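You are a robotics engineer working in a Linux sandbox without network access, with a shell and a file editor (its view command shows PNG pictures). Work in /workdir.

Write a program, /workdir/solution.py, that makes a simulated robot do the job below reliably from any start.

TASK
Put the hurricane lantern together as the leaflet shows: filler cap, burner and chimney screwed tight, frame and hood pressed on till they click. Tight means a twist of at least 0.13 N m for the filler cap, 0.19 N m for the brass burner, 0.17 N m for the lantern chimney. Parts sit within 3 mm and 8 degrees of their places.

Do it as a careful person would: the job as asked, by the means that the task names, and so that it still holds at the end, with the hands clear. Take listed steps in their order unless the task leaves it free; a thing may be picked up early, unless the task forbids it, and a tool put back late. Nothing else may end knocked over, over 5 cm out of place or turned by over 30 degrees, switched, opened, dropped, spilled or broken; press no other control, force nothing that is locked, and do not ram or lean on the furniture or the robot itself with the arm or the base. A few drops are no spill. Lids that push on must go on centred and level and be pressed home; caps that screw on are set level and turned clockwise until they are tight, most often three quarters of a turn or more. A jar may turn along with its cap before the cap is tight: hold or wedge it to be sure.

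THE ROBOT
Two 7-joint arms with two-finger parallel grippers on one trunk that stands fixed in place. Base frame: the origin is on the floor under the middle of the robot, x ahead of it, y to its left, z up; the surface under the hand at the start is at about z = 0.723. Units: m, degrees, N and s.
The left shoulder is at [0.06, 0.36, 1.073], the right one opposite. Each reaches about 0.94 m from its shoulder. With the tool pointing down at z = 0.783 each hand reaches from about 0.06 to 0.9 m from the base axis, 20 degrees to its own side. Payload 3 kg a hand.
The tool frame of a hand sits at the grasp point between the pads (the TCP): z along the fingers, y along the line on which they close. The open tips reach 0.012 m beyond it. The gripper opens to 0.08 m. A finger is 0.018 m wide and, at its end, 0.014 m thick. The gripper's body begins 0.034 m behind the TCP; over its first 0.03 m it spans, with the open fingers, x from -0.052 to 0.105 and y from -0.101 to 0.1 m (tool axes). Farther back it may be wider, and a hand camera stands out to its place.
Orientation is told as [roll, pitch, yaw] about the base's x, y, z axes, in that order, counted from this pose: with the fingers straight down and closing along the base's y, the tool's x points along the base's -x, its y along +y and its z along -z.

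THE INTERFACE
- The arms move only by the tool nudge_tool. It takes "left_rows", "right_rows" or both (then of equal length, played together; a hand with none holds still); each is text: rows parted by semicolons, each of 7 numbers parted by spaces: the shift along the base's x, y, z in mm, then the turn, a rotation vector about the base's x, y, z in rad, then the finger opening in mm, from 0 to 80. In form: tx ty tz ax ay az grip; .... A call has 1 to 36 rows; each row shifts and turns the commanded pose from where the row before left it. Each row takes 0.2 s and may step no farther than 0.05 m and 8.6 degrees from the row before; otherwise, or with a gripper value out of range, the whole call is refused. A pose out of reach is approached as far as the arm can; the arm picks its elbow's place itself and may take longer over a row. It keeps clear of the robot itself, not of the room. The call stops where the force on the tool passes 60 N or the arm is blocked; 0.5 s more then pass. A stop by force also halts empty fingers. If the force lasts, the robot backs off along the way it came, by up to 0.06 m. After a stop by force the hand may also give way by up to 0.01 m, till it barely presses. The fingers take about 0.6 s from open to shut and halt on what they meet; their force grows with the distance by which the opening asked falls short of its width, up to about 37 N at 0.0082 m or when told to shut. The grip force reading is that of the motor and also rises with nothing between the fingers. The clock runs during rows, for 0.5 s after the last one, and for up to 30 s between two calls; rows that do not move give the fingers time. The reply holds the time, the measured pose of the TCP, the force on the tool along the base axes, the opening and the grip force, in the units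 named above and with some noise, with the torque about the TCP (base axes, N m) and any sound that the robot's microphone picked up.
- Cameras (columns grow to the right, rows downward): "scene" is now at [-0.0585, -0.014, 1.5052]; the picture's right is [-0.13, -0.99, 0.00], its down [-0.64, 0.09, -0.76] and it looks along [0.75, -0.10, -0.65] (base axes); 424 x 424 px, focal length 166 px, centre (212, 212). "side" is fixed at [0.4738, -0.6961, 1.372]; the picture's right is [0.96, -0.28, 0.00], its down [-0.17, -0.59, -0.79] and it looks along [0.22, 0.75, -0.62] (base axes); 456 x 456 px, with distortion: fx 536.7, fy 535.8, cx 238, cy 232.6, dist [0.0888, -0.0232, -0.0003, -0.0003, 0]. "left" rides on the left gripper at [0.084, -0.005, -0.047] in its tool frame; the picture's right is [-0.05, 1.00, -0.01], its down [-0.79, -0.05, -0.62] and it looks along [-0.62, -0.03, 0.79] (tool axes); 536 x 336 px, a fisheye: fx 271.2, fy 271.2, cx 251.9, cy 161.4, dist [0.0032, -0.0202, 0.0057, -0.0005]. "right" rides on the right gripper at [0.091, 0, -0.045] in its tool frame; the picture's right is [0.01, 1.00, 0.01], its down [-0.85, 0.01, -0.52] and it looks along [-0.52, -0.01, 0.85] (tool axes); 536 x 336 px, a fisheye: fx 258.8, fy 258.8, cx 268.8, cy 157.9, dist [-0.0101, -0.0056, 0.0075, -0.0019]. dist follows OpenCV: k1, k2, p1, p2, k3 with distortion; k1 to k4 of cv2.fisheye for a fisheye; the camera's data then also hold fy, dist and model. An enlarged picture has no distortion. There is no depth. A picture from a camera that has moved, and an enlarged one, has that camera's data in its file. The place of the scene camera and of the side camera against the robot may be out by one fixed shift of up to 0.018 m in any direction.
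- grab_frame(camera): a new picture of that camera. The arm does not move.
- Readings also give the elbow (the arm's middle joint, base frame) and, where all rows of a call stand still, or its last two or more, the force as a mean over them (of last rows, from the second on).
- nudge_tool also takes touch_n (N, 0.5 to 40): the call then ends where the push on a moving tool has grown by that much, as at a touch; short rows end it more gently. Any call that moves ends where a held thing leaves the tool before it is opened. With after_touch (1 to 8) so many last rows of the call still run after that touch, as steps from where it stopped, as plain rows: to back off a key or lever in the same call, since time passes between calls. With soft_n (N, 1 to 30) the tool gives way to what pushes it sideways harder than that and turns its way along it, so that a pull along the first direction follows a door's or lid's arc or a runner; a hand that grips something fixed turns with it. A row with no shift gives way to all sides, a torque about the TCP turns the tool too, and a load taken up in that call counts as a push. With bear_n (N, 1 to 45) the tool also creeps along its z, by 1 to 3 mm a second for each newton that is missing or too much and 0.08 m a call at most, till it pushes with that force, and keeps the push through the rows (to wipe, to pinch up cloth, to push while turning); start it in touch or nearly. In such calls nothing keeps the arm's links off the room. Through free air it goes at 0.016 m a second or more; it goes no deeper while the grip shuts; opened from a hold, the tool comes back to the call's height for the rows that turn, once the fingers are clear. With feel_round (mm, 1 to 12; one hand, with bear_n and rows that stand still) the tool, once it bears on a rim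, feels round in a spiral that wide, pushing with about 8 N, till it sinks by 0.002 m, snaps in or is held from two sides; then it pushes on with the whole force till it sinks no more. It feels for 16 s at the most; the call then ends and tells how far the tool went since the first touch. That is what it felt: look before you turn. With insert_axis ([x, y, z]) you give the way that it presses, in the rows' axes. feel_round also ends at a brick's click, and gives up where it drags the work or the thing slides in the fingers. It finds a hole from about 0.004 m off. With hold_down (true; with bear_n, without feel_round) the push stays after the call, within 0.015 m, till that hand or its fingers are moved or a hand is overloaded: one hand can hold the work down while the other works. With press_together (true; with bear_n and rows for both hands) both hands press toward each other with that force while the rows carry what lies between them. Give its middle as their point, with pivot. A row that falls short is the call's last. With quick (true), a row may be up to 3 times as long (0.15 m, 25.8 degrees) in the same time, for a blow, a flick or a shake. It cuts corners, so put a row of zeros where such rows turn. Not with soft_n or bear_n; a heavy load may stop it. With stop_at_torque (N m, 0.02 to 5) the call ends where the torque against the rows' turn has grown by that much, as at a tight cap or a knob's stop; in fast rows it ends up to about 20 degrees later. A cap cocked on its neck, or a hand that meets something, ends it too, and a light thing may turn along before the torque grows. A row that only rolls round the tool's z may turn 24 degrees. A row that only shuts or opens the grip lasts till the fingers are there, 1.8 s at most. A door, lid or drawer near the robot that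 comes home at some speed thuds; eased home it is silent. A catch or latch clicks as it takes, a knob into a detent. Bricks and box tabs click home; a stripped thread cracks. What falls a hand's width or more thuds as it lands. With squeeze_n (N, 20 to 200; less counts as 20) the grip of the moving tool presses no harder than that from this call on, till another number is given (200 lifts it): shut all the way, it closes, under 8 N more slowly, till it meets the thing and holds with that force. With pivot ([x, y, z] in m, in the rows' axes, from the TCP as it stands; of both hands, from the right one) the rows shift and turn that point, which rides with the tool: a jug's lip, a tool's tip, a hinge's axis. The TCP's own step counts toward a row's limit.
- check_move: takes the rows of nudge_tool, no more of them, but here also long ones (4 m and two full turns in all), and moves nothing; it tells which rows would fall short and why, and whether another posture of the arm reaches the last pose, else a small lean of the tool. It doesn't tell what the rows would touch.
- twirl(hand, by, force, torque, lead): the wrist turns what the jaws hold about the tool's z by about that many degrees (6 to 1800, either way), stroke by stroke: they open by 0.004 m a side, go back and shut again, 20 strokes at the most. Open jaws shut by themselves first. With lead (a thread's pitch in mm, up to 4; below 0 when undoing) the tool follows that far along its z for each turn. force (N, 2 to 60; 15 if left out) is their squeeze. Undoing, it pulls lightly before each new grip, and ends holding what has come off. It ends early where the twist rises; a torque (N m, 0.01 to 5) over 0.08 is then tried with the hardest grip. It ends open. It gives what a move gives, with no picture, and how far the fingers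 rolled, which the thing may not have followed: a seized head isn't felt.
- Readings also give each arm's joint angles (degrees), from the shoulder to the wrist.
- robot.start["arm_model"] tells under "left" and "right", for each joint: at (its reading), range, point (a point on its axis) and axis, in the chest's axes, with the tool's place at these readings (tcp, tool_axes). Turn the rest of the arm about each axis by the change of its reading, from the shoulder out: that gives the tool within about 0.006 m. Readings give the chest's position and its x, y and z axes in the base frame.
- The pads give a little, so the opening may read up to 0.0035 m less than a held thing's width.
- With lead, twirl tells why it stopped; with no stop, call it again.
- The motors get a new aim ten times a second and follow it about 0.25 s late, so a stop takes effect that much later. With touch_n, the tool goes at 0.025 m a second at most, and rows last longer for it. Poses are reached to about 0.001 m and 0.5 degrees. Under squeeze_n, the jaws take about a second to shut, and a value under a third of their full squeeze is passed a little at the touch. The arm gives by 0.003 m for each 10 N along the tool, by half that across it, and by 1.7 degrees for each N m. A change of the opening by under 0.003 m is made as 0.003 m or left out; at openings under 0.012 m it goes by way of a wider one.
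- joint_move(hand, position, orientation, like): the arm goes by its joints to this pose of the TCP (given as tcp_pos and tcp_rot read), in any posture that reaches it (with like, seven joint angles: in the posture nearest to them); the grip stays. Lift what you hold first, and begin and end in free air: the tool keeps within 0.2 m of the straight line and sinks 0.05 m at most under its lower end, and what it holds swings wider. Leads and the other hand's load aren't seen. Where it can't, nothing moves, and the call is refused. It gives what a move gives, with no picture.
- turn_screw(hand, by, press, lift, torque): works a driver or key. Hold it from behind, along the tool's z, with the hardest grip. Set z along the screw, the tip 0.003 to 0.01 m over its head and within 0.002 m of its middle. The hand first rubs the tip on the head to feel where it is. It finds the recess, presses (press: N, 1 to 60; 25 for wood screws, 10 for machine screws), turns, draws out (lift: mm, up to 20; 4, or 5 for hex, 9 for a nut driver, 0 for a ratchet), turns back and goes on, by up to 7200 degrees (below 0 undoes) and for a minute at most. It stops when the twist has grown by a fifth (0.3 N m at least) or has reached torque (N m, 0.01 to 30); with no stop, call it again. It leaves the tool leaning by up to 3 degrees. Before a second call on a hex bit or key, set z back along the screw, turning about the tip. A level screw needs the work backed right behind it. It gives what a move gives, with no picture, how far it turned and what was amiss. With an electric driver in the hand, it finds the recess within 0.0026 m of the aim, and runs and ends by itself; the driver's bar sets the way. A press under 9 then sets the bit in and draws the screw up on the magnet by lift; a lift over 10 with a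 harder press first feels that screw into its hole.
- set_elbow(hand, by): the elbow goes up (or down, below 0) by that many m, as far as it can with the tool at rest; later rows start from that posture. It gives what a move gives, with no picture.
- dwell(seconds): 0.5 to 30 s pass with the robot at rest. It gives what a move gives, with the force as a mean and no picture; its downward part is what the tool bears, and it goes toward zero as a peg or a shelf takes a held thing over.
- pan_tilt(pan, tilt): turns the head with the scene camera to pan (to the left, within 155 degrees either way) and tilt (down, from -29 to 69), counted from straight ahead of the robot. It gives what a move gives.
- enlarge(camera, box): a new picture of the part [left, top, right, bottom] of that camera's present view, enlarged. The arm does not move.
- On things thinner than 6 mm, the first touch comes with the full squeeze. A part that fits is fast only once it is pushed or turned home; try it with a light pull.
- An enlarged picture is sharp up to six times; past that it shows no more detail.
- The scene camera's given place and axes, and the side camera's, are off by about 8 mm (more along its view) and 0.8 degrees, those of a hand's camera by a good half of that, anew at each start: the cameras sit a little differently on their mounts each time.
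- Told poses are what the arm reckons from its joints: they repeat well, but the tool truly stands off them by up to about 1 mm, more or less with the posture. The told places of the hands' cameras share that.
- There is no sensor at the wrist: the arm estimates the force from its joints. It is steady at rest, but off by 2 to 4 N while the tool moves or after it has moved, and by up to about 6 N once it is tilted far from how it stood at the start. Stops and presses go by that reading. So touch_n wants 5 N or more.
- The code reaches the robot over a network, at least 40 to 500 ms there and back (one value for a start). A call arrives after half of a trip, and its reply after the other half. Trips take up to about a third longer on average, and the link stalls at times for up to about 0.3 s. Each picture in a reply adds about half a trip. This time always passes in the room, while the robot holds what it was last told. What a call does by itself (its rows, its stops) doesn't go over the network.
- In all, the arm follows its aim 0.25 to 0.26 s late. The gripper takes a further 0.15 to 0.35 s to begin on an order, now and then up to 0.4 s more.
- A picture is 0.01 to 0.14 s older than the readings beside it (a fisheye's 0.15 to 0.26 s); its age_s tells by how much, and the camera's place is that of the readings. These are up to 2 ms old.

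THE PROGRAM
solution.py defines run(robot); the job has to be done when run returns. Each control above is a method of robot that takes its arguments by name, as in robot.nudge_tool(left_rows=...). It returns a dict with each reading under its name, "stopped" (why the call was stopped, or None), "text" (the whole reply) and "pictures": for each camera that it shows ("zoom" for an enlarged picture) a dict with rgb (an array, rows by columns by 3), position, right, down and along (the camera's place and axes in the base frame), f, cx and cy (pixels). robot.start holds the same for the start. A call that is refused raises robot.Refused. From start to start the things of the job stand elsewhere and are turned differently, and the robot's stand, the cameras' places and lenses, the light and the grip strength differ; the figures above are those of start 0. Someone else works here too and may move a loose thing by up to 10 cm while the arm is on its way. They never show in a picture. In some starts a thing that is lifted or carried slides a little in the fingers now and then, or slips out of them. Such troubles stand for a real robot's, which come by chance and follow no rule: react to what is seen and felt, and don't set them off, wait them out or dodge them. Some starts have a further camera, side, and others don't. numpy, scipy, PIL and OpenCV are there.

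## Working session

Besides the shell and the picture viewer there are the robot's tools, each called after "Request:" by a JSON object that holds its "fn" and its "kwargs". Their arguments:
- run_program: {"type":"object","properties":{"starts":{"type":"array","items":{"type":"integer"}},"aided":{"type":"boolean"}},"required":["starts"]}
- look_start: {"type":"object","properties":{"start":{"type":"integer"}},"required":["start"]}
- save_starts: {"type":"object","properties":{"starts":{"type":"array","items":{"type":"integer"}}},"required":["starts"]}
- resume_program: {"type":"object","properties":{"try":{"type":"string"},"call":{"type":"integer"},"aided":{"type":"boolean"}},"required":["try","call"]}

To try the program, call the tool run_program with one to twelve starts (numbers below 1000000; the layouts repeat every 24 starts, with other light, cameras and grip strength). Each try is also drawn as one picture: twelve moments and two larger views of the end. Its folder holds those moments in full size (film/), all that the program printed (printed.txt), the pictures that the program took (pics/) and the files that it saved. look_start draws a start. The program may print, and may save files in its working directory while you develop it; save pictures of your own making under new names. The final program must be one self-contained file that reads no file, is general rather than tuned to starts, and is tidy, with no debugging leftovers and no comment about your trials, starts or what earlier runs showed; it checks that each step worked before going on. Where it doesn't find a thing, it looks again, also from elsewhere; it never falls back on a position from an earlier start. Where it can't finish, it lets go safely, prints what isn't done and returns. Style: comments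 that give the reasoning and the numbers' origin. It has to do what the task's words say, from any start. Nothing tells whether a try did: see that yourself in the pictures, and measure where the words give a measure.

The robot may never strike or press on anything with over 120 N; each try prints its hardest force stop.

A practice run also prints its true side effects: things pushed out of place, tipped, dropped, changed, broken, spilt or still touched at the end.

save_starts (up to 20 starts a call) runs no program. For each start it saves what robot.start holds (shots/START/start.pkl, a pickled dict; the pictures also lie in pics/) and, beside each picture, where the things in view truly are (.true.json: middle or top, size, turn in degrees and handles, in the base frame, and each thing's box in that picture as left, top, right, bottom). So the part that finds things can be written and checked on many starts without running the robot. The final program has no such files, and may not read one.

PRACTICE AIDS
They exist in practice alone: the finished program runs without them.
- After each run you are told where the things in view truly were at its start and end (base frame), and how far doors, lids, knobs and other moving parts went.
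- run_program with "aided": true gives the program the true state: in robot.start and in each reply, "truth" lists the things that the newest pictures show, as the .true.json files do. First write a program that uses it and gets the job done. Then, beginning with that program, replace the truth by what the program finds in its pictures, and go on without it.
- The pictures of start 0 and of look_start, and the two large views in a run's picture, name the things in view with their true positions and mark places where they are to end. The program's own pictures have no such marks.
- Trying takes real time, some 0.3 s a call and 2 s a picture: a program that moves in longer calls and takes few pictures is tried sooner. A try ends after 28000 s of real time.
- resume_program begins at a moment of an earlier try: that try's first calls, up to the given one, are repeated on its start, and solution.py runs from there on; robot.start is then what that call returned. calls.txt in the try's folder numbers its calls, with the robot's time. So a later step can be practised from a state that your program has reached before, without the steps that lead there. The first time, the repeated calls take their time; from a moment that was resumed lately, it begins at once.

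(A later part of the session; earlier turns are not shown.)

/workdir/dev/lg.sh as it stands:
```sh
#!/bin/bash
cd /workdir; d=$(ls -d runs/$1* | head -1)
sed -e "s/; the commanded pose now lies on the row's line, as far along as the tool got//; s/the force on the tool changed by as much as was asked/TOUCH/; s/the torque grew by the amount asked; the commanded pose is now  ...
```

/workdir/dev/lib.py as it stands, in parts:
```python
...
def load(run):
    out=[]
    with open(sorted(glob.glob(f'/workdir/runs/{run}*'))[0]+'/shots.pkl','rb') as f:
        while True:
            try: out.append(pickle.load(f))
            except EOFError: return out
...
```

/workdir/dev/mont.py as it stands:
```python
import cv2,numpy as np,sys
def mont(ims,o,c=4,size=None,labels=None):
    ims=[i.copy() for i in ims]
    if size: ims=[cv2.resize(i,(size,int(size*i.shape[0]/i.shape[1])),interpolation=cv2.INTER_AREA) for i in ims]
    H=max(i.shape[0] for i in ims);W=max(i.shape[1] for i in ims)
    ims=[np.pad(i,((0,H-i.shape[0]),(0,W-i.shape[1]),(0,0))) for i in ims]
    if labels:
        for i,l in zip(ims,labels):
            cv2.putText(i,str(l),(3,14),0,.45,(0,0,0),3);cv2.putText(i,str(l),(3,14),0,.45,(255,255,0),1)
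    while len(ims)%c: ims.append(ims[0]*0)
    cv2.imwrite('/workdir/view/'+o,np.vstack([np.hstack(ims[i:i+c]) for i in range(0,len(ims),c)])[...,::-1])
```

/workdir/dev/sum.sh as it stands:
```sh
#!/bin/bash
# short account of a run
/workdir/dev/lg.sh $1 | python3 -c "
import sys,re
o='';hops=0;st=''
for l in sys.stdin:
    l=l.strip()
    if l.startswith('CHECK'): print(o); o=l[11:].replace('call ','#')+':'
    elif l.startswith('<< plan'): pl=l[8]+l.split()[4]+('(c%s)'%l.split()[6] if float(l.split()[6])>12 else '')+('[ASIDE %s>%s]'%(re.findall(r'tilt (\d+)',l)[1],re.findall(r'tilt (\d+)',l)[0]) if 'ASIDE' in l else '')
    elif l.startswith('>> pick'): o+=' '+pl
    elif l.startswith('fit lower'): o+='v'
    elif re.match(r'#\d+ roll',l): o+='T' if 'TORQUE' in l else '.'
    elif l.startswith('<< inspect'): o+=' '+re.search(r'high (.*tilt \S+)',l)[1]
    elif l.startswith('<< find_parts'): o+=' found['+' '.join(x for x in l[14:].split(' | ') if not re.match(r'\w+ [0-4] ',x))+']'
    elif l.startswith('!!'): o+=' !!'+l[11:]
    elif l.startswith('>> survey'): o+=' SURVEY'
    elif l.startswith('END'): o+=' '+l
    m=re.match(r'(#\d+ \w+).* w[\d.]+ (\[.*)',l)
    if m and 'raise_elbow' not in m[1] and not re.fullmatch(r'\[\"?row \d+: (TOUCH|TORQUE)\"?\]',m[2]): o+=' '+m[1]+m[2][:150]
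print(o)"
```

Request:
{"fn": "run_program", "kwargs": {"starts": [73,75,79,80,84,86,87,88,89,91], "aided": true}}

```text
start 73: the program ran to its end; ended at 476 s after 241 calls; force stops 8, the hardest at 65 N; side effects: hl burner is still touched; picture: runs/037_start73/film.png
truly, at the start (base frame, m): lantern tank middle [0.758, 0.114, 0.755], turned 7.0 degrees; wick holder middle [0.906, 0.195, 0.751], turned 102.0 degrees; burner cone middle [0.661, -0.058, 0.756], turned -21.0 degrees; globe plate middle [0.811, 0.291, 0.747], turned -125.0 degrees; glass globe middle [0.79, -0.117, 0.767], turned -166.0 degrees; wire guard middle [0.823, -0.241, 0.755], turned 140.0 degrees; filler cap middle [0.571, 0.005, 0.733], turned -23.0 degrees; brass burner middle [0.73, 0.235, 0.747], turned -84.0 degrees; lantern frame middle [0.664, -0.229, 0.749], turned 119.0 degrees; lantern chimney middle [0.878, 0.15, 0.748], turned -127.0 degrees; lantern hood middle [0.559, -0.091, 0.74], turned 47.0 degrees; teal pile middle [0.796, 0.501, 0.776], turned -92.0 degrees; grey felt board middle [0.753, 0.034, 0.747], turned -93.0 degrees; folded baby t-shirt middle [0.803, 0.499, 0.756], turned -92.0 degrees; folded baby t-shirt middle [0.799, 0.501, 0.736], turned -93.0 degrees
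truly, at the end (base frame, m): lantern tank middle [0.737, 0.234, 0.755], turned -76.0 degrees; wick holder middle [0.906, 0.195, 0.751], turned 102.0 degrees; burner cone middle [0.662, -0.057, 0.756], turned -21.0 degrees; globe plate middle [0.814, 0.292, 0.747], turned -110.0 degrees; glass globe middle [0.79, -0.117, 0.767], turned -166.0 degrees; wire guard middle [0.823, -0.241, 0.755], turned 140.0 degrees; filler cap middle [0.698, 0.224, 0.771], turned -4.0 degrees; brass burner middle [0.737, 0.234, 0.784], turned -83.0 degrees; lantern frame middle [0.664, -0.229, 0.749], turned 119.0 degrees; lantern chimney middle [0.879, 0.15, 0.748], turned -128.0 degrees; lantern hood middle [0.559, -0.091, 0.74], turned 47.0 degrees; grey felt board middle [0.754, 0.034, 0.747], turned -93.0 degrees; teal pile middle [0.796, 0.501, 0.776], turned -92.0 degrees; folded baby t-shirt middle [0.803, 0.499, 0.756], turned -92.0 degrees; folded baby t-shirt middle [0.799, 0.501, 0.736], turned -93.0 degrees; lantern leaflet middle [1.023, -0.025, 0.855], turned -94.0 degrees
burner: the lantern is not where it was seen
burner: stopped in row 3 (left hand): the force on the tool passed its limit at 64 N (the readings are from after the stop); the commanded pose is now the measured one
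burner: stopped in row 9 (left hand): the force on the tool passed its limit at 65 N (the readings are from after the stop); the commanded pose is now the measured one
burner: stopped in row 2 (left hand): the force on the tool passed its limit at 63 N (the readings are from after the stop); the commanded pose is now the measured one
burner: stopped in row 9 (left hand): the force on the tool passed its limit at 64 N (the readings are from after the stop); the commanded pose is now the measured one
burner: stopped in row 8 (left hand): the force on the tool passed its limit at 63 N (the readings are from after the stop); the commanded pose is now the measured one
Not put on: burner, wick, cone, plate, globe, guard, frame, chimney, hood
drawing the hands back: stopped in row 9 (left hand): the force on the tool passed its limit at 62 N (the readings are from after the stop); the commanded pose is now the measured one
drawing the hands back: stopped in row 9 (left hand): the force on the tool passed its limit at 60 N (the readings are from after the stop); the commanded pose is now the measured one
drawing the hands back: stopped in row 3 (left hand): the force on the tool passed its limit at 61 N (the readings are from after the stop); the commanded pose is now the measured one
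calls 241 676s

start 75: the program ran to its end; ended at 1589 s after 811 calls; force stops 0; side effects: none; picture: runs/037_start75/film.png
truly, at the start (base frame, m): lantern tank middle [0.778, 0.093, 0.758], turned -98.0 degrees; wick holder middle [0.678, 0.332, 0.761], turned -114.0 degrees; burner cone middle [0.642, 0.004, 0.759], turned 168.0 degrees; globe plate middle [0.794, 0.364, 0.751], turned 35.0 degrees; glass globe middle [0.752, -0.059, 0.771], turned 23.0 degrees; wire guard middle [0.92, -0.184, 0.756], turned 163.0 degrees; filler cap middle [0.558, 0.276, 0.736], turned -31.0 degrees; brass burner middle [0.56, 0.14, 0.744], turned 103.0 degrees; lantern frame middle [0.733, -0.186, 0.754], turned -75.0 degrees; lantern chimney middle [0.744, 0.19, 0.751], turned -111.0 degrees; lantern hood middle [0.646, 0.271, 0.749], turned -166.0 degrees; teal pile middle [0.74, 0.571, 0.779], turned -86.0 degrees; folded baby t-shirt middle [0.747, 0.569, 0.759], turned -85.0 degrees; folded baby t-shirt middle [0.743, 0.571, 0.739], turned -87.0 degrees; grey felt board middle [0.755, 0.101, 0.751], turned -88.0 degrees
truly, at the end (base frame, m): lantern tank middle [0.719, 0.072, 0.758], turned -78.0 degrees; wick holder middle [0.719, 0.072, 0.787], turned -104.0 degrees; burner cone middle [0.72, 0.072, 0.791], turned 136.0 degrees; globe plate middle [0.719, 0.072, 0.795], turned 64.0 degrees; glass globe middle [0.719, 0.072, 0.83], turned 36.0 degrees; wire guard middle [0.719, 0.072, 0.817], turned -134.0 degrees; filler cap middle [0.68, 0.064, 0.774], turned 60.0 degrees; brass burner middle [0.719, 0.072, 0.782], turned -117.0 degrees; lantern frame middle [0.719, 0.072, 0.824], turned 102.0 degrees; lantern chimney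 middle [0.719, 0.072, 0.89], turned 172.0 degrees; lantern hood middle [0.719, 0.072, 0.912], turned -169.0 degrees; teal pile middle [0.74, 0.571, 0.779], turned -86.0 degrees; folded baby t-shirt middle [0.747, 0.569, 0.759], turned -85.0 degrees; folded baby t-shirt middle [0.743, 0.571, 0.739], turned -87.0 degrees; yellow baby t-shirt middle [0.815, -0.37, 0.765], its own corners (two of the hem, then the upper outer ends) [[0.782, -0.392, 0.739], [0.763, -0.33, 0.734], [0.769, -0.313, 0.733], [0.883, -0.415, 0.733]], the middle of its top edge [0.801, -0.335, 0.766], 21% lying open
plate: stopped in row 8 (left hand): the held thing left the tool; the commanded pose is now the measured one
The lantern is together.
calls 811 2534s

start 79: the program ran to its end; ended at 1354 s after 674 calls; force stops 0; side effects: none; picture: runs/037_start79/film.png
truly, at the start (base frame, m): lantern tank middle [0.808, 0.106, 0.757], turned -28.0 degrees; wick holder middle [0.773, 0.38, 0.76], turned -134.0 degrees; burner cone middle [0.691, 0.036, 0.758], turned 153.0 degrees; globe plate middle [0.842, 0.358, 0.749], turned -73.0 degrees; glass globe middle [0.825, -0.028, 0.77], turned -127.0 degrees; wire guard middle [0.881, -0.15, 0.757], turned -79.0 degrees; filler cap middle [0.762, 0.234, 0.74], turned -32.0 degrees; brass burner middle [0.673, 0.246, 0.748], turned -122.0 degrees; lantern frame middle [0.682, -0.14, 0.75], turned 77.0 degrees; lantern chimney middle [0.818, 0.254, 0.749], turned 48.0 degrees; lantern hood middle [0.608, 0.043, 0.74], turned 161.0 degrees; yellow baby t-shirt middle [0.832, -0.393, 0.762], its own corners (two of the hem, then the upper outer ends) [[0.798, -0.413, 0.737], [0.782, -0.35, 0.731], [0.79, -0.334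, 0.731], [0.898, -0.442, 0.731]], the middle of its top edge [0.82, -0.357, 0.764], 21% lying open; pink washing basket middle [0.826, -0.388, 0.757], turned -89.0 degrees; teal pile middle [0.813, 0.551, 0.776], turned -89.0 degrees; folded baby t-shirt middle [0.82, 0.549, 0.756], turned -89.0 degrees; folded baby t-shirt middle [0.816, 0.551, 0.736], turned -90.0 degrees
truly, at the end (base frame, m): lantern tank middle [0.708, 0.113, 0.757], turned -91.0 degrees; wick holder middle [0.708, 0.113, 0.787], turned -165.0 degrees; burner cone middle [0.707, 0.113, 0.791], turned 133.0 degrees; globe plate middle [0.707, 0.113, 0.796], turned -119.0 degrees; glass globe middle [0.707, 0.113, 0.832], turned -127.0 degrees; wire guard middle [0.707, 0.112, 0.819], turned -85.0 degrees; filler cap middle [0.665, 0.114, 0.774], turned -19.0 degrees; brass burner middle [0.708, 0.113, 0.782], turned -171.0 degrees; lantern frame middle [0.708, 0.113, 0.826], turned 89.0 degrees; lantern chimney middle [0.708, 0.113, 0.895], turned -173.0 degrees; lantern hood middle [0.708, 0.113, 0.919], turned 115.0 degrees
cone: it is not where it was seen
The lantern is together.
calls 674 2238s

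start 80: the program ran to its end; ended at 1160 s after 634 calls; force stops 0; side effects: none; picture: runs/037_start80/film.png
truly, at the start (base frame, m): lantern tank middle [0.785, 0.065, 0.745], turned -98.0 degrees; wick holder middle [0.722, 0.436, 0.748], turned 42.0 degrees; burner cone middle [0.753, -0.04, 0.746], turned 141.0 degrees; globe plate middle [0.829, 0.359, 0.737], turned -120.0 degrees; glass globe middle [0.705, -0.198, 0.758], turned -87.0 degrees; wire guard middle [0.859, -0.189, 0.745], turned 152.0 degrees; filler cap middle [0.718, 0.278, 0.728], turned -151.0 degrees; brass burner middle [0.574, 0.077, 0.73], turned 46.0 degrees; lantern frame middle [0.612, -0.119, 0.737], turned 92.0 degrees; lantern chimney middle [0.847, 0.19, 0.737], turned 136.0 degrees; lantern hood middle [0.668, 0.222, 0.736], turned -68.0 degrees; grey felt board middle [0.753, 0.087, 0.737], turned -96.0 degrees; teal pile middle [0.821, 0.552, 0.764], turned -96.0 degrees; yellow baby t-shirt middle [0.737, -0.389, 0.75], its own corners (two of the hem, then the upper outer ends) [[0.701, -0.405, 0.725], [0.692, -0.34, 0.72], [0.701, -0.325, 0.719], [0.797, -0.444, 0.719]], the middle of its top edge [0.729, -0.352, 0.752], 21% lying open; folded baby t-shirt middle [0.827, 0.549, 0.744], turned -95.0 degrees; pink washing basket middle [0.732, -0.383, 0.746], turned -96.0 degrees
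truly, at the end (base frame, m): lantern tank middle [0.697, 0.092, 0.745], turned -64.0 degrees; wick holder middle [0.697, 0.092, 0.776], turned -38.0 degrees; burner cone middle [0.697, 0.093, 0.78], turned 153.0 degrees; globe plate middle [0.698, 0.092, 0.784], turned -140.0 degrees; glass globe middle [0.698, 0.092, 0.821], turned -61.0 degrees; wire guard middle [0.698, 0.092, 0.808], turned 150.0 degrees; filler cap middle [0.659, 0.074, 0.762], turned -112.0 degrees; brass burner middle [0.697, 0.092, 0.77], turned 168.0 degrees; lantern frame middle [0.697, 0.092, 0.815], turned 116.0 degrees; lantern chimney middle [0.697, 0.092, 0.884], turned 85.0 degrees; lantern hood middle [0.697, 0.092, 0.908], turned -58.0 degrees; yellow baby t-shirt middle [0.737, -0.389, 0.75], its own corners (two of the hem, then the upper outer ends) [[0.701, -0.405, 0.725], [0.692, -0.34, 0.72], [0.701, -0.325, 0.719], [0.797, -0.444, 0.719]], the middle of its top edge [0.729, -0.352, 0.752], 21% lying open; pink washing basket middle [0.732, -0.383, 0.746], turned -96.0 degrees
The lantern is together.
calls 634 1958s

start 84: the program ran to its end; ended at 1286 s after 664 calls; force stops 0; side effects: none; picture: runs/037_start84/film.png
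truly, at the start (base frame, m): lantern tank middle [0.796, 0.241, 0.753], turned -39.0 degrees; wick holder middle [0.675, 0.435, 0.755], turned -44.0 degrees; burner cone middle [0.706, 0.061, 0.754], turned -52.0 degrees; globe plate middle [0.768, 0.48, 0.745], turned 173.0 degrees; glass globe middle [0.849, 0.108, 0.766], turned -33.0 degrees; wire guard middle [0.862, -0.041, 0.753], turned 123.0 degrees; filler cap middle [0.563, 0.296, 0.729], turned 142.0 degrees; brass burner middle [0.601, 0.367, 0.744], turned -116.0 degrees; lantern frame middle [0.701, -0.049, 0.748], turned 148.0 degrees; lantern chimney middle [0.722, 0.386, 0.745], turned -4.0 degrees; lantern hood middle [0.624, 0.215, 0.743], turned 165.0 degrees; yellow baby t-shirt middle [0.827, -0.27, 0.758], its own corners (two of the hem, then the upper outer ends) [[0.795, -0.293, 0.732], [0.774, -0.231, 0.727], [0.779, -0.214, 0.726], [0.897, -0.312, 0.727]], the middle of its top edge [0.812, -0.235, 0.759], 21% lying open; pink washing basket middle [0.821, -0.265, 0.752], turned -84.0 degrees
truly, at the end (base frame, m): lantern tank middle [0.732, 0.161, 0.752], turned -74.0 degrees; wick holder middle [0.732, 0.161, 0.783], turned -73.0 degrees; burner cone middle [0.731, 0.161, 0.787], turned -125.0 degrees; globe plate middle [0.731, 0.161, 0.792], turned 140.0 degrees; glass globe middle [0.732, 0.161, 0.828], turned -44.0 degrees; wire guard middle [0.731, 0.161, 0.815], turned 125.0 degrees; filler cap middle [0.691, 0.149, 0.769], turned -163.0 degrees; brass burner middle [0.732, 0.161, 0.778], turned 53.0 degrees; lantern frame middle [0.732, 0.161, 0.822], turned 106.0 degrees; lantern chimney middle [0.732, 0.161, 0.891], turned 159.0 degrees; lantern hood middle [0.732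, 0.161, 0.915], turned 166.0 degrees; teal pile middle [0.721, 0.668, 0.772], turned -84.0 degrees
guard: it is not in the fingers as it should be
The lantern is together.
calls 664 2106s

start 86: the program ran to its end; ended at 650 s after 362 calls; force stops 0; side effects: none; picture: runs/037_start86/film.png
truly, at the start (base frame, m): lantern tank middle [0.786, 0.086, 0.745], turned 155.0 degrees; wick holder middle [0.828, 0.436, 0.748], turned 113.0 degrees; burner cone middle [0.786, 0.202, 0.746], turned 133.0 degrees; globe plate middle [0.822, 0.384, 0.737], turned -12.0 degrees; glass globe middle [0.83, -0.048, 0.758], turned 166.0 degrees; wire guard middle [0.799, -0.194, 0.745], turned 138.0 degrees; filler cap middle [0.637, 0.296, 0.728], turned 87.0 degrees; brass burner middle [0.583, 0.082, 0.73], turned -166.0 degrees; lantern frame middle [0.67, -0.18, 0.741], turned -10.0 degrees; lantern chimney middle [0.668, 0.027, 0.738], turned 29.0 degrees; lantern hood middle [0.607, 0.204, 0.733], turned 32.0 degrees; yellow baby t-shirt middle [0.77, -0.366, 0.75], its own corners (two of the hem, then the upper outer ends) [[0.735, -0.385, 0.725], [0.723, -0.321, 0.72], [0.731, -0.305, 0.719], [0.833, -0.419, 0.719]], the middle of its top edge [0.76, -0.33, 0.752], 21% lying open; grey felt board middle [0.76, 0.11, 0.737], turned -93.0 degrees; pink washing basket middle [0.764, -0.361, 0.746], turned -93.0 degrees
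truly, at the end (base frame, m): lantern tank middle [0.722, 0.031, 0.745], turned 149.0 degrees; wick holder middle [0.828, 0.436, 0.748], turned 113.0 degrees; burner cone middle [0.786, 0.202, 0.746], turned 133.0 degrees; globe plate middle [0.822, 0.384, 0.737], turned -12.0 degrees; glass globe middle [0.83, -0.048, 0.758], turned 166.0 degrees; wire guard middle [0.799, -0.193, 0.745], turned 138.0 degrees; filler cap middle [0.744, 0.067, 0.762], turned 29.0 degrees; brass burner middle [0.583, 0.082, 0.73], turned -166.0 degrees; lantern frame middle [0.669, -0.18, 0.741], turned -10.0 degrees; lantern chimney middle [0.632, 0.041, 0.738], turned 45.0 degrees; lantern hood middle [0.606, 0.204, 0.733], turned 32.0 degrees; grey felt board middle [0.76, 0.11, 0.737], turned -93.0 degrees; lantern leaflet middle [1.05, 0.136, 0.837], turned -87.0 degrees; yellow baby t-shirt middle [0.77, -0.366, 0.75], its own corners (two of the hem, then the upper outer ends) [[0.735, -0.385, 0.725], [0.723, -0.321, 0.72], [0.731, -0.305, 0.719], [0.833, -0.419, 0.719]], the middle of its top edge [0.76, -0.33, 0.752], 21% lying open; pink washing basket middle [0.764, -0.361, 0.746], turned -93.0 degrees
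cap: it is out of reach
cap: it is out of reach
cap: it is out of reach
cap: it is out of reach
cap: it is out of reach
cap: it is out of reach
Not put on: cap, burner, wick, cone, plate, globe, guard, frame, chimney, hood
drawing the hands back: it is out of reach
drawing the hands back: it is out of reach
drawing the hands back: it is out of reach
calls 362 913s

start 87: the program ran to its end; ended at 1469 s after 750 calls; force stops 0; side effects: none; picture: runs/037_start87/film.png
truly, at the start (base frame, m): lantern tank middle [0.764, 0.197, 0.743], turned -6.0 degrees; wick holder middle [0.779, 0.343, 0.746], turned -51.0 degrees; burner cone middle [0.688, 0.016, 0.744], turned -63.0 degrees; globe plate middle [0.813, 0.409, 0.735], turned -59.0 degrees; glass globe middle [0.873, 0.022, 0.756], turned -40.0 degrees; wire guard middle [0.828, -0.112, 0.743], turned 109.0 degrees; filler cap middle [0.646, 0.345, 0.726], turned 106.0 degrees; brass burner middle [0.584, 0.113, 0.728], turned 122.0 degrees; lantern frame middle [0.681, -0.103, 0.737], turned 87.0 degrees; lantern chimney middle [0.891, 0.274, 0.735], turned -22.0 degrees; lantern hood middle [0.739, 0.306, 0.734], turned 39.0 degrees; yellow baby t-shirt middle [0.812, -0.334, 0.749], its own corners (two of the hem, then the upper outer ends) [[0.778, -0.354, 0.723], [0.762, -0.291, 0.718], [0.769, -0.275, 0.718], [0.878, -0.382, 0.718]], the middle of its top edge [0.8, -0.298, 0.75], 21% lying open; pink washing basket middle [0.806, -0.329, 0.742], turned -89.0 degrees; grey felt board middle [0.771, 0.141, 0.735], turned -89.0 degrees
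truly, at the end (base frame, m): lantern tank middle [0.679, 0.115, 0.743], turned -136.0 degrees; wick holder middle [0.679, 0.115, 0.772], turned -127.0 degrees; burner cone middle [0.679, 0.114, 0.776], turned -78.0 degrees; globe plate middle [0.678, 0.115, 0.781], turned -135.0 degrees; glass globe middle [0.679, 0.115, 0.815], turned -54.0 degrees; wire guard middle [0.678, 0.115, 0.803], turned 43.0 degrees; filler cap middle [0.651, 0.145, 0.759], turned -60.0 degrees; brass burner middle [0.679, 0.115, 0.767], turned -22.0 degrees; lantern frame middle [0.679, 0.115, 0.81], turned 44.0 degrees; lantern chimney middle [0.679, 0.115, 0.877], turned 30.0 degrees; lantern hood middle [0.679, 0.115, 0.9], turned 23.0 degrees
burner: it has been moved
The lantern is together.
calls 750 2572s

start 88: the program ran to its end; ended at 1431 s after 752 calls; force stops 1, the hardest at 68 N; side effects: none; picture: runs/037_start88/film.png
truly, at the start (base frame, m): lantern tank middle [0.779, 0.105, 0.742], turned -18.0 degrees; wick holder middle [0.823, 0.456, 0.745], turned 159.0 degrees; burner cone middle [0.636, 0.014, 0.743], turned 125.0 degrees; globe plate middle [0.76, 0.4, 0.734], turned -3.0 degrees; glass globe middle [0.816, -0.013, 0.755], turned -170.0 degrees; wire guard middle [0.854, -0.137, 0.742], turned -129.0 degrees; filler cap middle [0.584, 0.266, 0.725], turned -37.0 degrees; brass burner middle [0.684, 0.259, 0.733], turned 133.0 degrees; lantern frame middle [0.688, -0.154, 0.736], turned 62.0 degrees; lantern chimney middle [0.855, 0.234, 0.734], turned 165.0 degrees; lantern hood middle [0.595, 0.174, 0.732], turned -105.0 degrees; grey felt board middle [0.743, 0.117, 0.734], turned -83.0 degrees; yellow baby t-shirt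 middle [0.828, -0.352, 0.746], its own corners (two of the hem, then the upper outer ends) [[0.797, -0.375, 0.721], [0.774, -0.314, 0.716], [0.78, -0.297, 0.715], [0.899, -0.394, 0.715]], the middle of its top edge [0.813, -0.318, 0.748], 21% lying open; pink washing basket middle [0.822, -0.347, 0.739], turned -83.0 degrees
truly, at the end (base frame, m): lantern tank middle [0.687, 0.101, 0.742], turned -74.0 degrees; wick holder middle [0.688, 0.101, 0.773], turned 145.0 degrees; burner cone middle [0.686, 0.101, 0.777], turned 120.0 degrees; globe plate middle [0.877, 0.019, 0.722], turned -21.0 degrees; glass globe middle [0.878, 0.02, 0.758], turned -172.0 degrees; wire guard middle [0.695, 0.278, 0.742], turned -50.0 degrees; filler cap middle [0.646, 0.089, 0.759], turned -91.0 degrees; brass burner middle [0.687, 0.101, 0.767], turned 180.0 degrees; lantern frame middle [0.687, -0.154, 0.736], turned 62.0 degrees; lantern chimney middle [0.855, 0.234, 0.734], turned 165.0 degrees; lantern hood middle [0.595, 0.174, 0.732], turned -105.0 degrees; teal pile middle [0.711, 0.585, 0.76], turned -83.0 degrees; folded baby t-shirt middle [0.718, 0.584, 0.74], turned -83.0 degrees; folded baby t-shirt middle [0.713, 0.585, 0.72], turned -84.0 degrees
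globe: it does not go in
globe: the fingers met something on the way down to it
globe: stopped in row 7 (left hand): the force on the tool passed its limit at 68 N (the readings are from after the stop); the commanded pose is now the measured one
globe: no hand can get at it
globe: no hand can get at it
globe: no hand can get at it
Not put on: plate, globe, guard, frame, chimney, hood
calls 752 2056s

start 89: the program ran to its end; ended at 1199 s after 656 calls; force stops 0; side effects: none; picture: runs/037_start89/film.png
truly, at the start (base frame, m): lantern tank middle [0.781, 0.204, 0.74], turned -85.0 degrees; wick holder middle [0.765, 0.288, 0.743], turned 0.0 degrees; burner cone middle [0.7, 0.065, 0.741], turned -3.0 degrees; globe plate middle [0.796, 0.454, 0.733], turned -109.0 degrees; glass globe middle [0.875, 0.084, 0.752], turned 44.0 degrees; wire guard middle [0.867, -0.094, 0.74], turned 112.0 degrees; filler cap middle [0.58, 0.207, 0.718], turned -170.0 degrees; brass burner middle [0.65, 0.19, 0.732], turned -60.0 degrees; lantern frame middle [0.739, -0.036, 0.736], turned -174.0 degrees; lantern chimney middle [0.801, 0.338, 0.733], turned -163.0 degrees; lantern hood middle [0.596, 0.021, 0.725], turned -16.0 degrees; yellow baby t-shirt middle [0.822, -0.287, 0.747], its own corners (two of the hem, then the upper outer ends) [[0.79, -0.31, 0.721], [0.769, -0.247, 0.716], [0.776, -0.231, 0.716], [0.891, -0.331, 0.716]], the middle of its top edge [0.808, -0.252, 0.748], 21% lying open; pink washing basket middle [0.816, -0.282, 0.74], turned -85.0 degrees; grey felt board middle [0.766, 0.192, 0.733], turned -86.0 degrees
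truly, at the end (base frame, m): lantern tank middle [0.741, 0.156, 0.74], turned -120.0 degrees; wick holder middle [0.741, 0.157, 0.769], turned -75.0 degrees; burner cone middle [0.741, 0.156, 0.772], turned -31.0 degrees; globe plate middle [0.74, 0.156, 0.777], turned 177.0 degrees; glass globe middle [0.74, 0.157, 0.811], turned -30.0 degrees; wire guard middle [0.74, 0.156, 0.799], turned 73.0 degrees; filler cap middle [0.706, 0.176, 0.756], turned -145.0 degrees; brass burner middle [0.741, 0.156, 0.764], turned 53.0 degrees; lantern frame middle [0.741, 0.156, 0.805], turned 60.0 degrees; lantern chimney middle [0.741, 0.156, 0.87], turned -65.0 degrees; lantern hood middle [0.741, 0.156, 0.893], turned 0.0 degrees; teal pile middle [0.736, 0.653, 0.761], turned -85.0 degrees
cone: it is not where it was seen
The lantern is together.
calls 656 1992s

start 91: the program ran to its end; ended at 1674 s after 820 calls; force stops 0; side effects: none; picture: runs/037_start91/film.png
truly, at the start (base frame, m): lantern tank middle [0.801, 0.233, 0.755], turned 16.0 degrees; wick holder middle [0.604, 0.513, 0.758], turned -132.0 degrees; burner cone middle [0.662, 0.144, 0.756], turned -111.0 degrees; globe plate middle [0.79, 0.476, 0.748], turned 59.0 degrees; glass globe middle [0.818, 0.035, 0.768], turned -70.0 degrees; wire guard middle [0.841, -0.049, 0.756], turned -142.0 degrees; filler cap middle [0.634, 0.303, 0.739], turned 161.0 degrees; brass burner middle [0.581, 0.244, 0.74], turned -150.0 degrees; lantern frame middle [0.685, -0.023, 0.751], turned -159.0 degrees; lantern chimney middle [0.823, 0.384, 0.748], turned 174.0 degrees; lantern hood middle [0.572, 0.162, 0.74], turned 70.0 degrees; yellow baby t-shirt middle [0.846, -0.258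, 0.761], its own corners (two of the hem, then the upper outer ends) [[0.814, -0.282, 0.736], [0.792, -0.22, 0.731], [0.797, -0.204, 0.73], [0.916, -0.3, 0.73]], the middle of its top edge [0.83, -0.224, 0.763], 21% lying open; pink washing basket middle [0.839, -0.254, 0.754], turned -83.0 degrees; grey felt board middle [0.769, 0.206, 0.748], turned -84.0 degrees
truly, at the end (base frame, m): lantern tank middle [0.715, 0.237, 0.755], turned -77.0 degrees; wick holder middle [0.715, 0.237, 0.785], turned 159.0 degrees; burner cone middle [0.715, 0.237, 0.789], turned -156.0 degrees; globe plate middle [0.714, 0.237, 0.793], turned 29.0 degrees; glass globe middle [0.714, 0.237, 0.828], turned -56.0 degrees; wire guard middle [0.714, 0.237, 0.816], turned -105.0 degrees; filler cap middle [0.675, 0.227, 0.772], turned 155.0 degrees; brass burner middle [0.715, 0.237, 0.78], turned -54.0 degrees; lantern frame middle [0.715, 0.237, 0.823], turned 103.0 degrees; lantern chimney middle [0.715, 0.237, 0.889], turned -170.0 degrees; lantern hood middle [0.715, 0.237, 0.912], turned 68.0 degrees
frame: it does not go in
The lantern is together.
calls 820 2469s
```

```bash
cd /workdir && sed -i "s/    elif l.startswith('>> pick'): o+=' '+pl//; s/ if 'ASIDE' in l else '')\$/ if 'ASIDE' in l else ''); o+=' '+pl/" dev/sum.sh; dev/lg.sh 037_start73 | grep -E 'choose_spot|<< plan|<< find' | cut -c1-170; dev/lg.sh 037_start73 | awk '/>> insert burner/,0' | cut -c1-175 | head -42
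```

```text
<< find_parts cap 1 t1/0 | burner 1 t1/0 | wick 1 t0/0 | cone 1 t0/0 | plate 1 t0/0 | globe 0 t0/0 | guard 1 t2/0 | frame 1 t72/72 | chimney 1 t0/0 | hood 2 t1/0
>> choose_spot (105s)
<< choose_spot [742.01 3.75 732.79]
<< plan left lean 0 cost 0.2 w19 from tilt 0 T:tank [758, 114, 755] y7 t0 z[732, 778]
<< plan left lean 0 cost 0.3 w21 from tilt 0 T:cap [571, 5, 733] y-23 t0 z[726, 740]
<< plan left lean 0 cost 0.0 w19 from tilt 0 T:tank [742, -11, 755] y-105 t0 z[732, 778]
<< plan left lean 0 cost 0.0 w14 from tilt 0 T:burner [729, 235, 747] y-84 t0 z[732, 762]
>> insert burner (587s)
 #215 travel t431/3.9 l [741.7 3.4 818.9] [0.3 0.1 -29.7] F[1.9 2.4 -1.] Mz-0.07 w13.1 
 fit check_hold burner [741.5 4.1 785.7] d [-0.8 0.9 -1.8] tilt 1.9 sup 0.59 err[-0.9 0.3 2.2] t0
 fit check_hold burner [741.9 3.9 784.1] d [-0.5 0.7 -3.4] tilt 0.5 sup 0.67 err[-0.1 -0.2 1.] t0
 fit lower tank [743.3 3.6 733.] d [0.1 0.2 0.2] tilt 0.0 yaw -89.5 sup 0.56 err[0.3 0.6 1.] t0
 #218 lower t434/1.5 l [743. 2.7 812.3] [0.1 1.7 -29.7] F[2.3 2.7 -1.3] Mz-0.03 w13.1 
 #219 lower t435/2.5 l [743.9 2.3 805.5] [-0.1 2. -29.7] F[2. 1.8 -0.1] Mz-0.02 w13.1 ["row 5: TOUCH"]
 #220 insert t437/1.8 l [743.8 2.6 812.3] [-0.1 2.1 -29.7] F[1.3 1.1 -2.] Mz-0.32 w13.1 
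 fit check_hold burner [742.7 3.3 778.7] d [0.2 -0.4 -0.4] tilt 0.7 sup 0.61 err[-0.5 0.4 1.5] t1
 fit check_hold burner [743.4 2.8 777.5] d [0.9 -0.9 -1.7] tilt 1.7 sup 0.66 err[0.8 -0.3 0.] t1
 fit lower tank [743.3 3.3 733.2] d [0.1 -0.4 0.2] tilt 0.0 yaw -83.2 sup 0.18 err[0.3 0.3 -4.8] t1
!! TROUBLE insert the lantern is not where it was seen T:burner [743, 3, 792] y-97 t1 z[777, 807]
>> let_go (603s)
 #223 let_go t439/1.7 l [743.8 2.5 823.1] [-0.1 2.1 -29.7] F[1.3 0.4 -3.] Mz-0.22 w13.1 
>> set_down (604s)
 #224 travel t444/5.9 l [735.4 233.6 804.3] [0.4 1.8 -15.2] F[-15.8 5.9 53.5] Mz0.17 w13.1 
 #225 set_down t445/2.7 l [736.2 232.6 804.6] [0.2 1.7 -15.3] F[-4.9 0.9 4.8] Mz0.07 w13.1 [row 3: the force on the tool passed its limit at 64 N (the readings are from after 
!! TROUBLE set_down row 3: the force on the tool passed its limit at 64 N (the readings are from after the stop); the commanded pose is now the measured one 
!! TROUBLE let_go row 3: the force on the tool passed its limit at 64 N (the readings are from after the stop); the commanded pose is now the measured one 
>> let_go (613s)
 #226 let_go t446/2.7 l [736.1 232.9 812.2] [0.1 1.9 -15.3] F[-2.1 0.4 -2.4] Mz-0.16 w13.1 
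>> set_down (616s)
 #227 travel t449/5.1 l [735.3 234. 804.5] [0.3 2.3 -15.3] F[-3.1 -0.8 3.5] Mz0.03 w13.1 [row 9: the force on the tool passed its limit at 65 N (the readings are from after th
!! TROUBLE set_down row 9: the force on the tool passed its limit at 65 N (the readings are from after the stop); the commanded pose is now the measured one 
!! TROUBLE let_go row 9: the force on the tool passed its limit at 65 N (the readings are from after the stop); the commanded pose is now the measured one 
>> let_go (621s)
 #228 let_go t450/2.7 l [735.4 234.2 811.9] [0.1 2.3 -15.3] F[-0.5 -0.9 -3.5] Mz-0.08 w13.1 
>> set_down (623s)
 #229 travel t453/5.0 l [735.3 235. 804.3] [0.1 1.9 -15.3] F[-20.5 3.8 53.7] Mz0.0 w13.1 
 #230 set_down t454/2.2 l [735.8 233.9 804.1] [-0.1 2.1 -15.3] F[-3.9 -2.2 0.8] Mz-0.12 w13.1 [row 2: the force on the tool passed its limit at 63 N (the readings are from aft
!! TROUBLE set_down row 2: the force on the tool passed its limit at 63 N (the readings are from after the stop); the commanded pose is now the measured one 
!! TROUBLE let_go row 2: the force on the tool passed its limit at 63 N (the readings are from after the stop); the commanded pose is now the measured one 
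>> let_go (631s)
 #231 let_go t456/3.2 l [736. 234.2 811.5] [-0.2 2.2 -15.3] F[-0.6 -2.3 -4.1] Mz-0.22 w13.1 
>> set_down (634s)
 #232 travel t458/5.7 l [735.9 234.6 804.3] [-0.1 2.3 -15.3] F[-2.6 -0.3 4.3] Mz0.0 w13.1 [row 9: the force on the tool passed its limit at 64 N (the readings are from after t
!! TROUBLE set_down row 9: the force on the tool passed its limit at 64 N (the readings are from after the stop); the commanded pose is now the measured one 
!! TROUBLE let_go row 9: the force on the tool passed its limit at 64 N (the readings are from after the stop); the commanded pose is now the measured one 
>> let_go (640s)
 #233 let_go t460/3.6 l [736.1 235. 810.7] [-0.3 2.4 -15.4] F[-1.4 -0.5 -1.3] Mz-0.28 w13.1 
>> set_down (643s)
 #234 travel t462/5.1 l [736.1 234.4 804.1] [0.1 2.1 -15.3] F[-2.6 0.2 5.3] Mz-0.19 w13.1 [row 8: the force on the tool passed its limit at 63 N (the readings are from after t
```

```bash
cd /workdir/dev && python3 - <<'E'
from lib import *
F=sorted(glob.glob('../runs/037*/leaflet.png'))
mont([cv2.imread(f)[...,::-1] for f in F],'a.png',5,size=380,labels=[f[12:19] for f in F])
E
```

```text
(no output)
```

View /workdir/view/a.png

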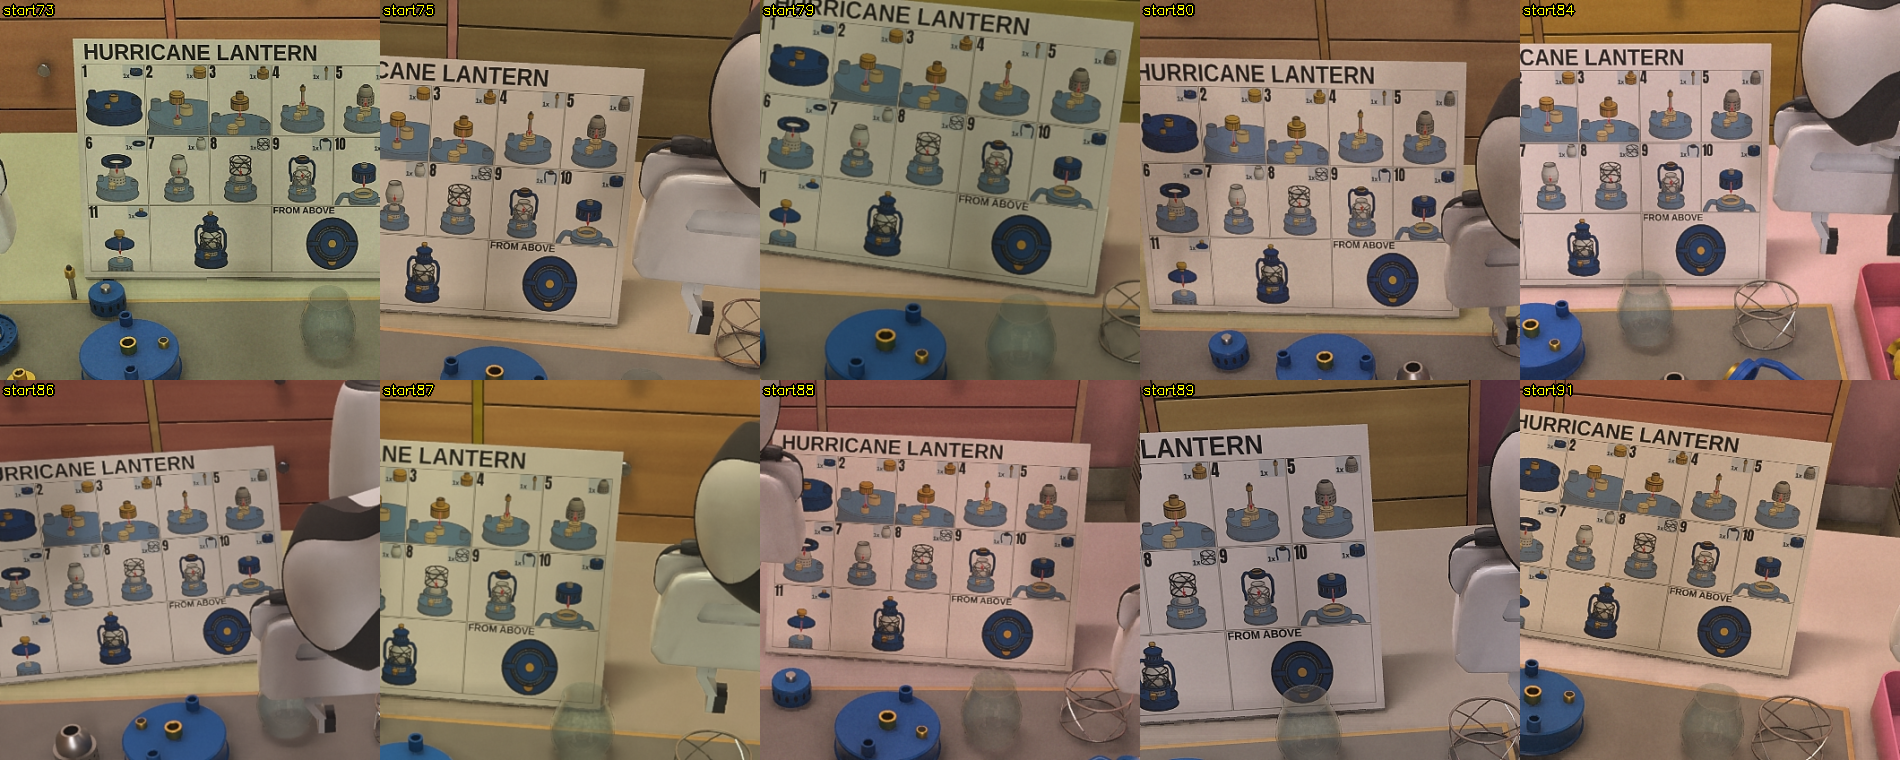

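```bash
cd /workdir && dev/lg.sh 037_start86 | awk '/>> screw cap/,0' | grep -v 'fit ' | grep -B12 -A9 -m1 TROUBLE | cut -c1-200; dev/lg.sh 037_start86 | awk '/>> screw cap/,0' | grep -E 'follow_swing' | grep -o 'yaw [-0-9.]*' | tr '\n' ' '; dev/sum.sh 037_start86 | cut -c1-150; python3 - <<'E'
import pickle
f=open('/workdir/runs/037_start86/joints.pkl','rb');L=[]
while 1:
    try: L.append(pickle.load(f))
    except EOFError: break
for l in L[-14::6]: print(l)
E
```

```text
 #324 travel t592/0.9 l [741.1 67.6 797.5] [-0.1 0.2 115.1] F[0.1 0.1 1.] Mz0.42 w32.0 
 #325 screw t595/2.6 l [741.8 67.7 772.8] [0.3 -0.1 115.1] F[-2.1 1.3 1.2] Mz0.22 w22.4 
 #326 press t597/2.7 l [741.1 67.8 772.5] [0. 0.2 115.1] F[-2.6 1.9 14.2] Mz0.16 w22.4 
 #327 roll t598/3.6 l [740.7 67.6 771.5] [-0.3 0.4 108.3] F[-1.6 1.2 2.3] Mz0.26 w21.8 [row 5: TORQUE]
 #328 press t600/2.9 l [740.7 67.7 771.4] [-0.4 0.6 108.2] F[-2.6 0.8 13.] Mz0.23 w21.8 
 #329 roll t602/5.7 l [740.5 67.7 771.4] [-0.6 0.6 100.8] F[-2.2 0. 12.7] Mz0.28 w21.5 
 #330 ease t604/3.7 l [741.1 67.8 771.4] [-0.6 0.5 100.8] F[-0.2 0.5 0.] Mz0.16 w32.7 
 #332 screw t607/3.1 l [746.5 68.8 770.6] [0. -0.1 113.4] F[-0.8 -0.2 0.7] Mz0.29 w22.4 
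 #333 press t608/2.6 l [746. 68.9 770.5] [-0.2 0.3 113.3] F[1.9 -1.5 11.2] Mz0.25 w22.4 
 #334 press t609/2.3 l [746. 68.9 770.3] [-0.2 0.3 113.2] F[0.3 -0.6 14.8] Mz0.2 w22.4 
 #335 roll t612/4.1 l [745.8 69.3 768.1] [-0.3 0.1 105.4] F[0.6 0.5 11.2] Mz0.19 w22.1 
 #336 roll t612/1.6 l [743.5 67.3 767.8] [0. 0.2 100.6] F[-1.7 -1.2 11.6] Mz0.23 w21.8 [left hand out of reach, approached as far as the arm can: row 1 (row 1: joint 7 at its end (1 is at the shoulder
!! TROUBLE screw it is out of reach T:cap [744, 67, 762] y29 t0 z[754, 769]
>> let_go (890s)
 #337 ease t614/3.0 l [743.9 68. 766.6] [0. 0.3 100.6] F[-0.1 -1.7 9.5] Mz0.4 w29.7 
 #338 let_go t616/1.9 l [743.8 69.3 791.5] [0. 0. 100.7] F[-0.3 1. -1.4] Mz0.37 w29.7 
>> survey (895s)
 #339 raise_elbow t617/0.5 {by: 0.2} l [743.7 69.4 791.6] [0. 0. 100.6] F[-0.8 1.2 -0.3] Mz0.39 w29.7 [left hand out of reach, approached as far as the arm can: row 1]
 #340 travel t619/0.9 l [743.2 74. 794.3] [-0.3 -0.2 100.2] F[-1.3 0.7 -1.1] Mz0.27 w79.9 [left hand out of reach, approached as far as the arm can: row 2 (row 2: joint 7 at its end (1 is at the shoul
!! TROUBLE survey it is out of reach 
>> let_go (896s)
 #341 ease t620/0.8 l [743.2 74.1 794.4] [-0.3 -0.2 100.2] F[-1.3 0.7 -0.9] Mz0.27 w79.9 
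yaw -84.7 yaw -84.7 yaw -84.4 yaw -84.2 yaw -83.9 yaw -82.3 yaw -79.4 yaw -77.3 yaw -76.7 yaw -77.7 yaw -81.3 yaw -81.4 yaw -80.6 yaw -81.2 yaw -82.4 yaw -114.8 yaw -112.8 yaw -145.8 yaw -145.8 yaw -145.3 yaw -166.4 yaw -166.5 yaw 172.0 yaw 171.6 yaw 170.9 yaw 171.1 yaw 170.3 yaw 169.2 yaw 168.1 yaw 152.2 yaw 150.3 
cap #2: found[] l0 l0v.......T...T.T.T.T.T.T.T...T.T..T...T..T..T..T...TT... #336 roll[left hand out of reach, approached as far as the arm can: row 1
(349, 'ease', 'left', [0.7424, 0.0775, 0.8566], [-0.3, -0.2, 99.7], [-20.9, 88.2, 86.6, 72.7, -87.6, 87.4, -208.6])
(355, 'raise_elbow', 'left', [0.7421, 0.0779, 0.9169], [-0.3, -0.2, 99.7], [-20.7, 87.6, 94.0, 72.1, -89.3, 94.6, -208.8])
(361, 'ease', 'left', [0.743, 0.082, 0.9562], [-0.3, -0.2, 100.2], [-20.4, 84.6, 95.7, 70.9, -87.2, 97.2, -209.0])
```

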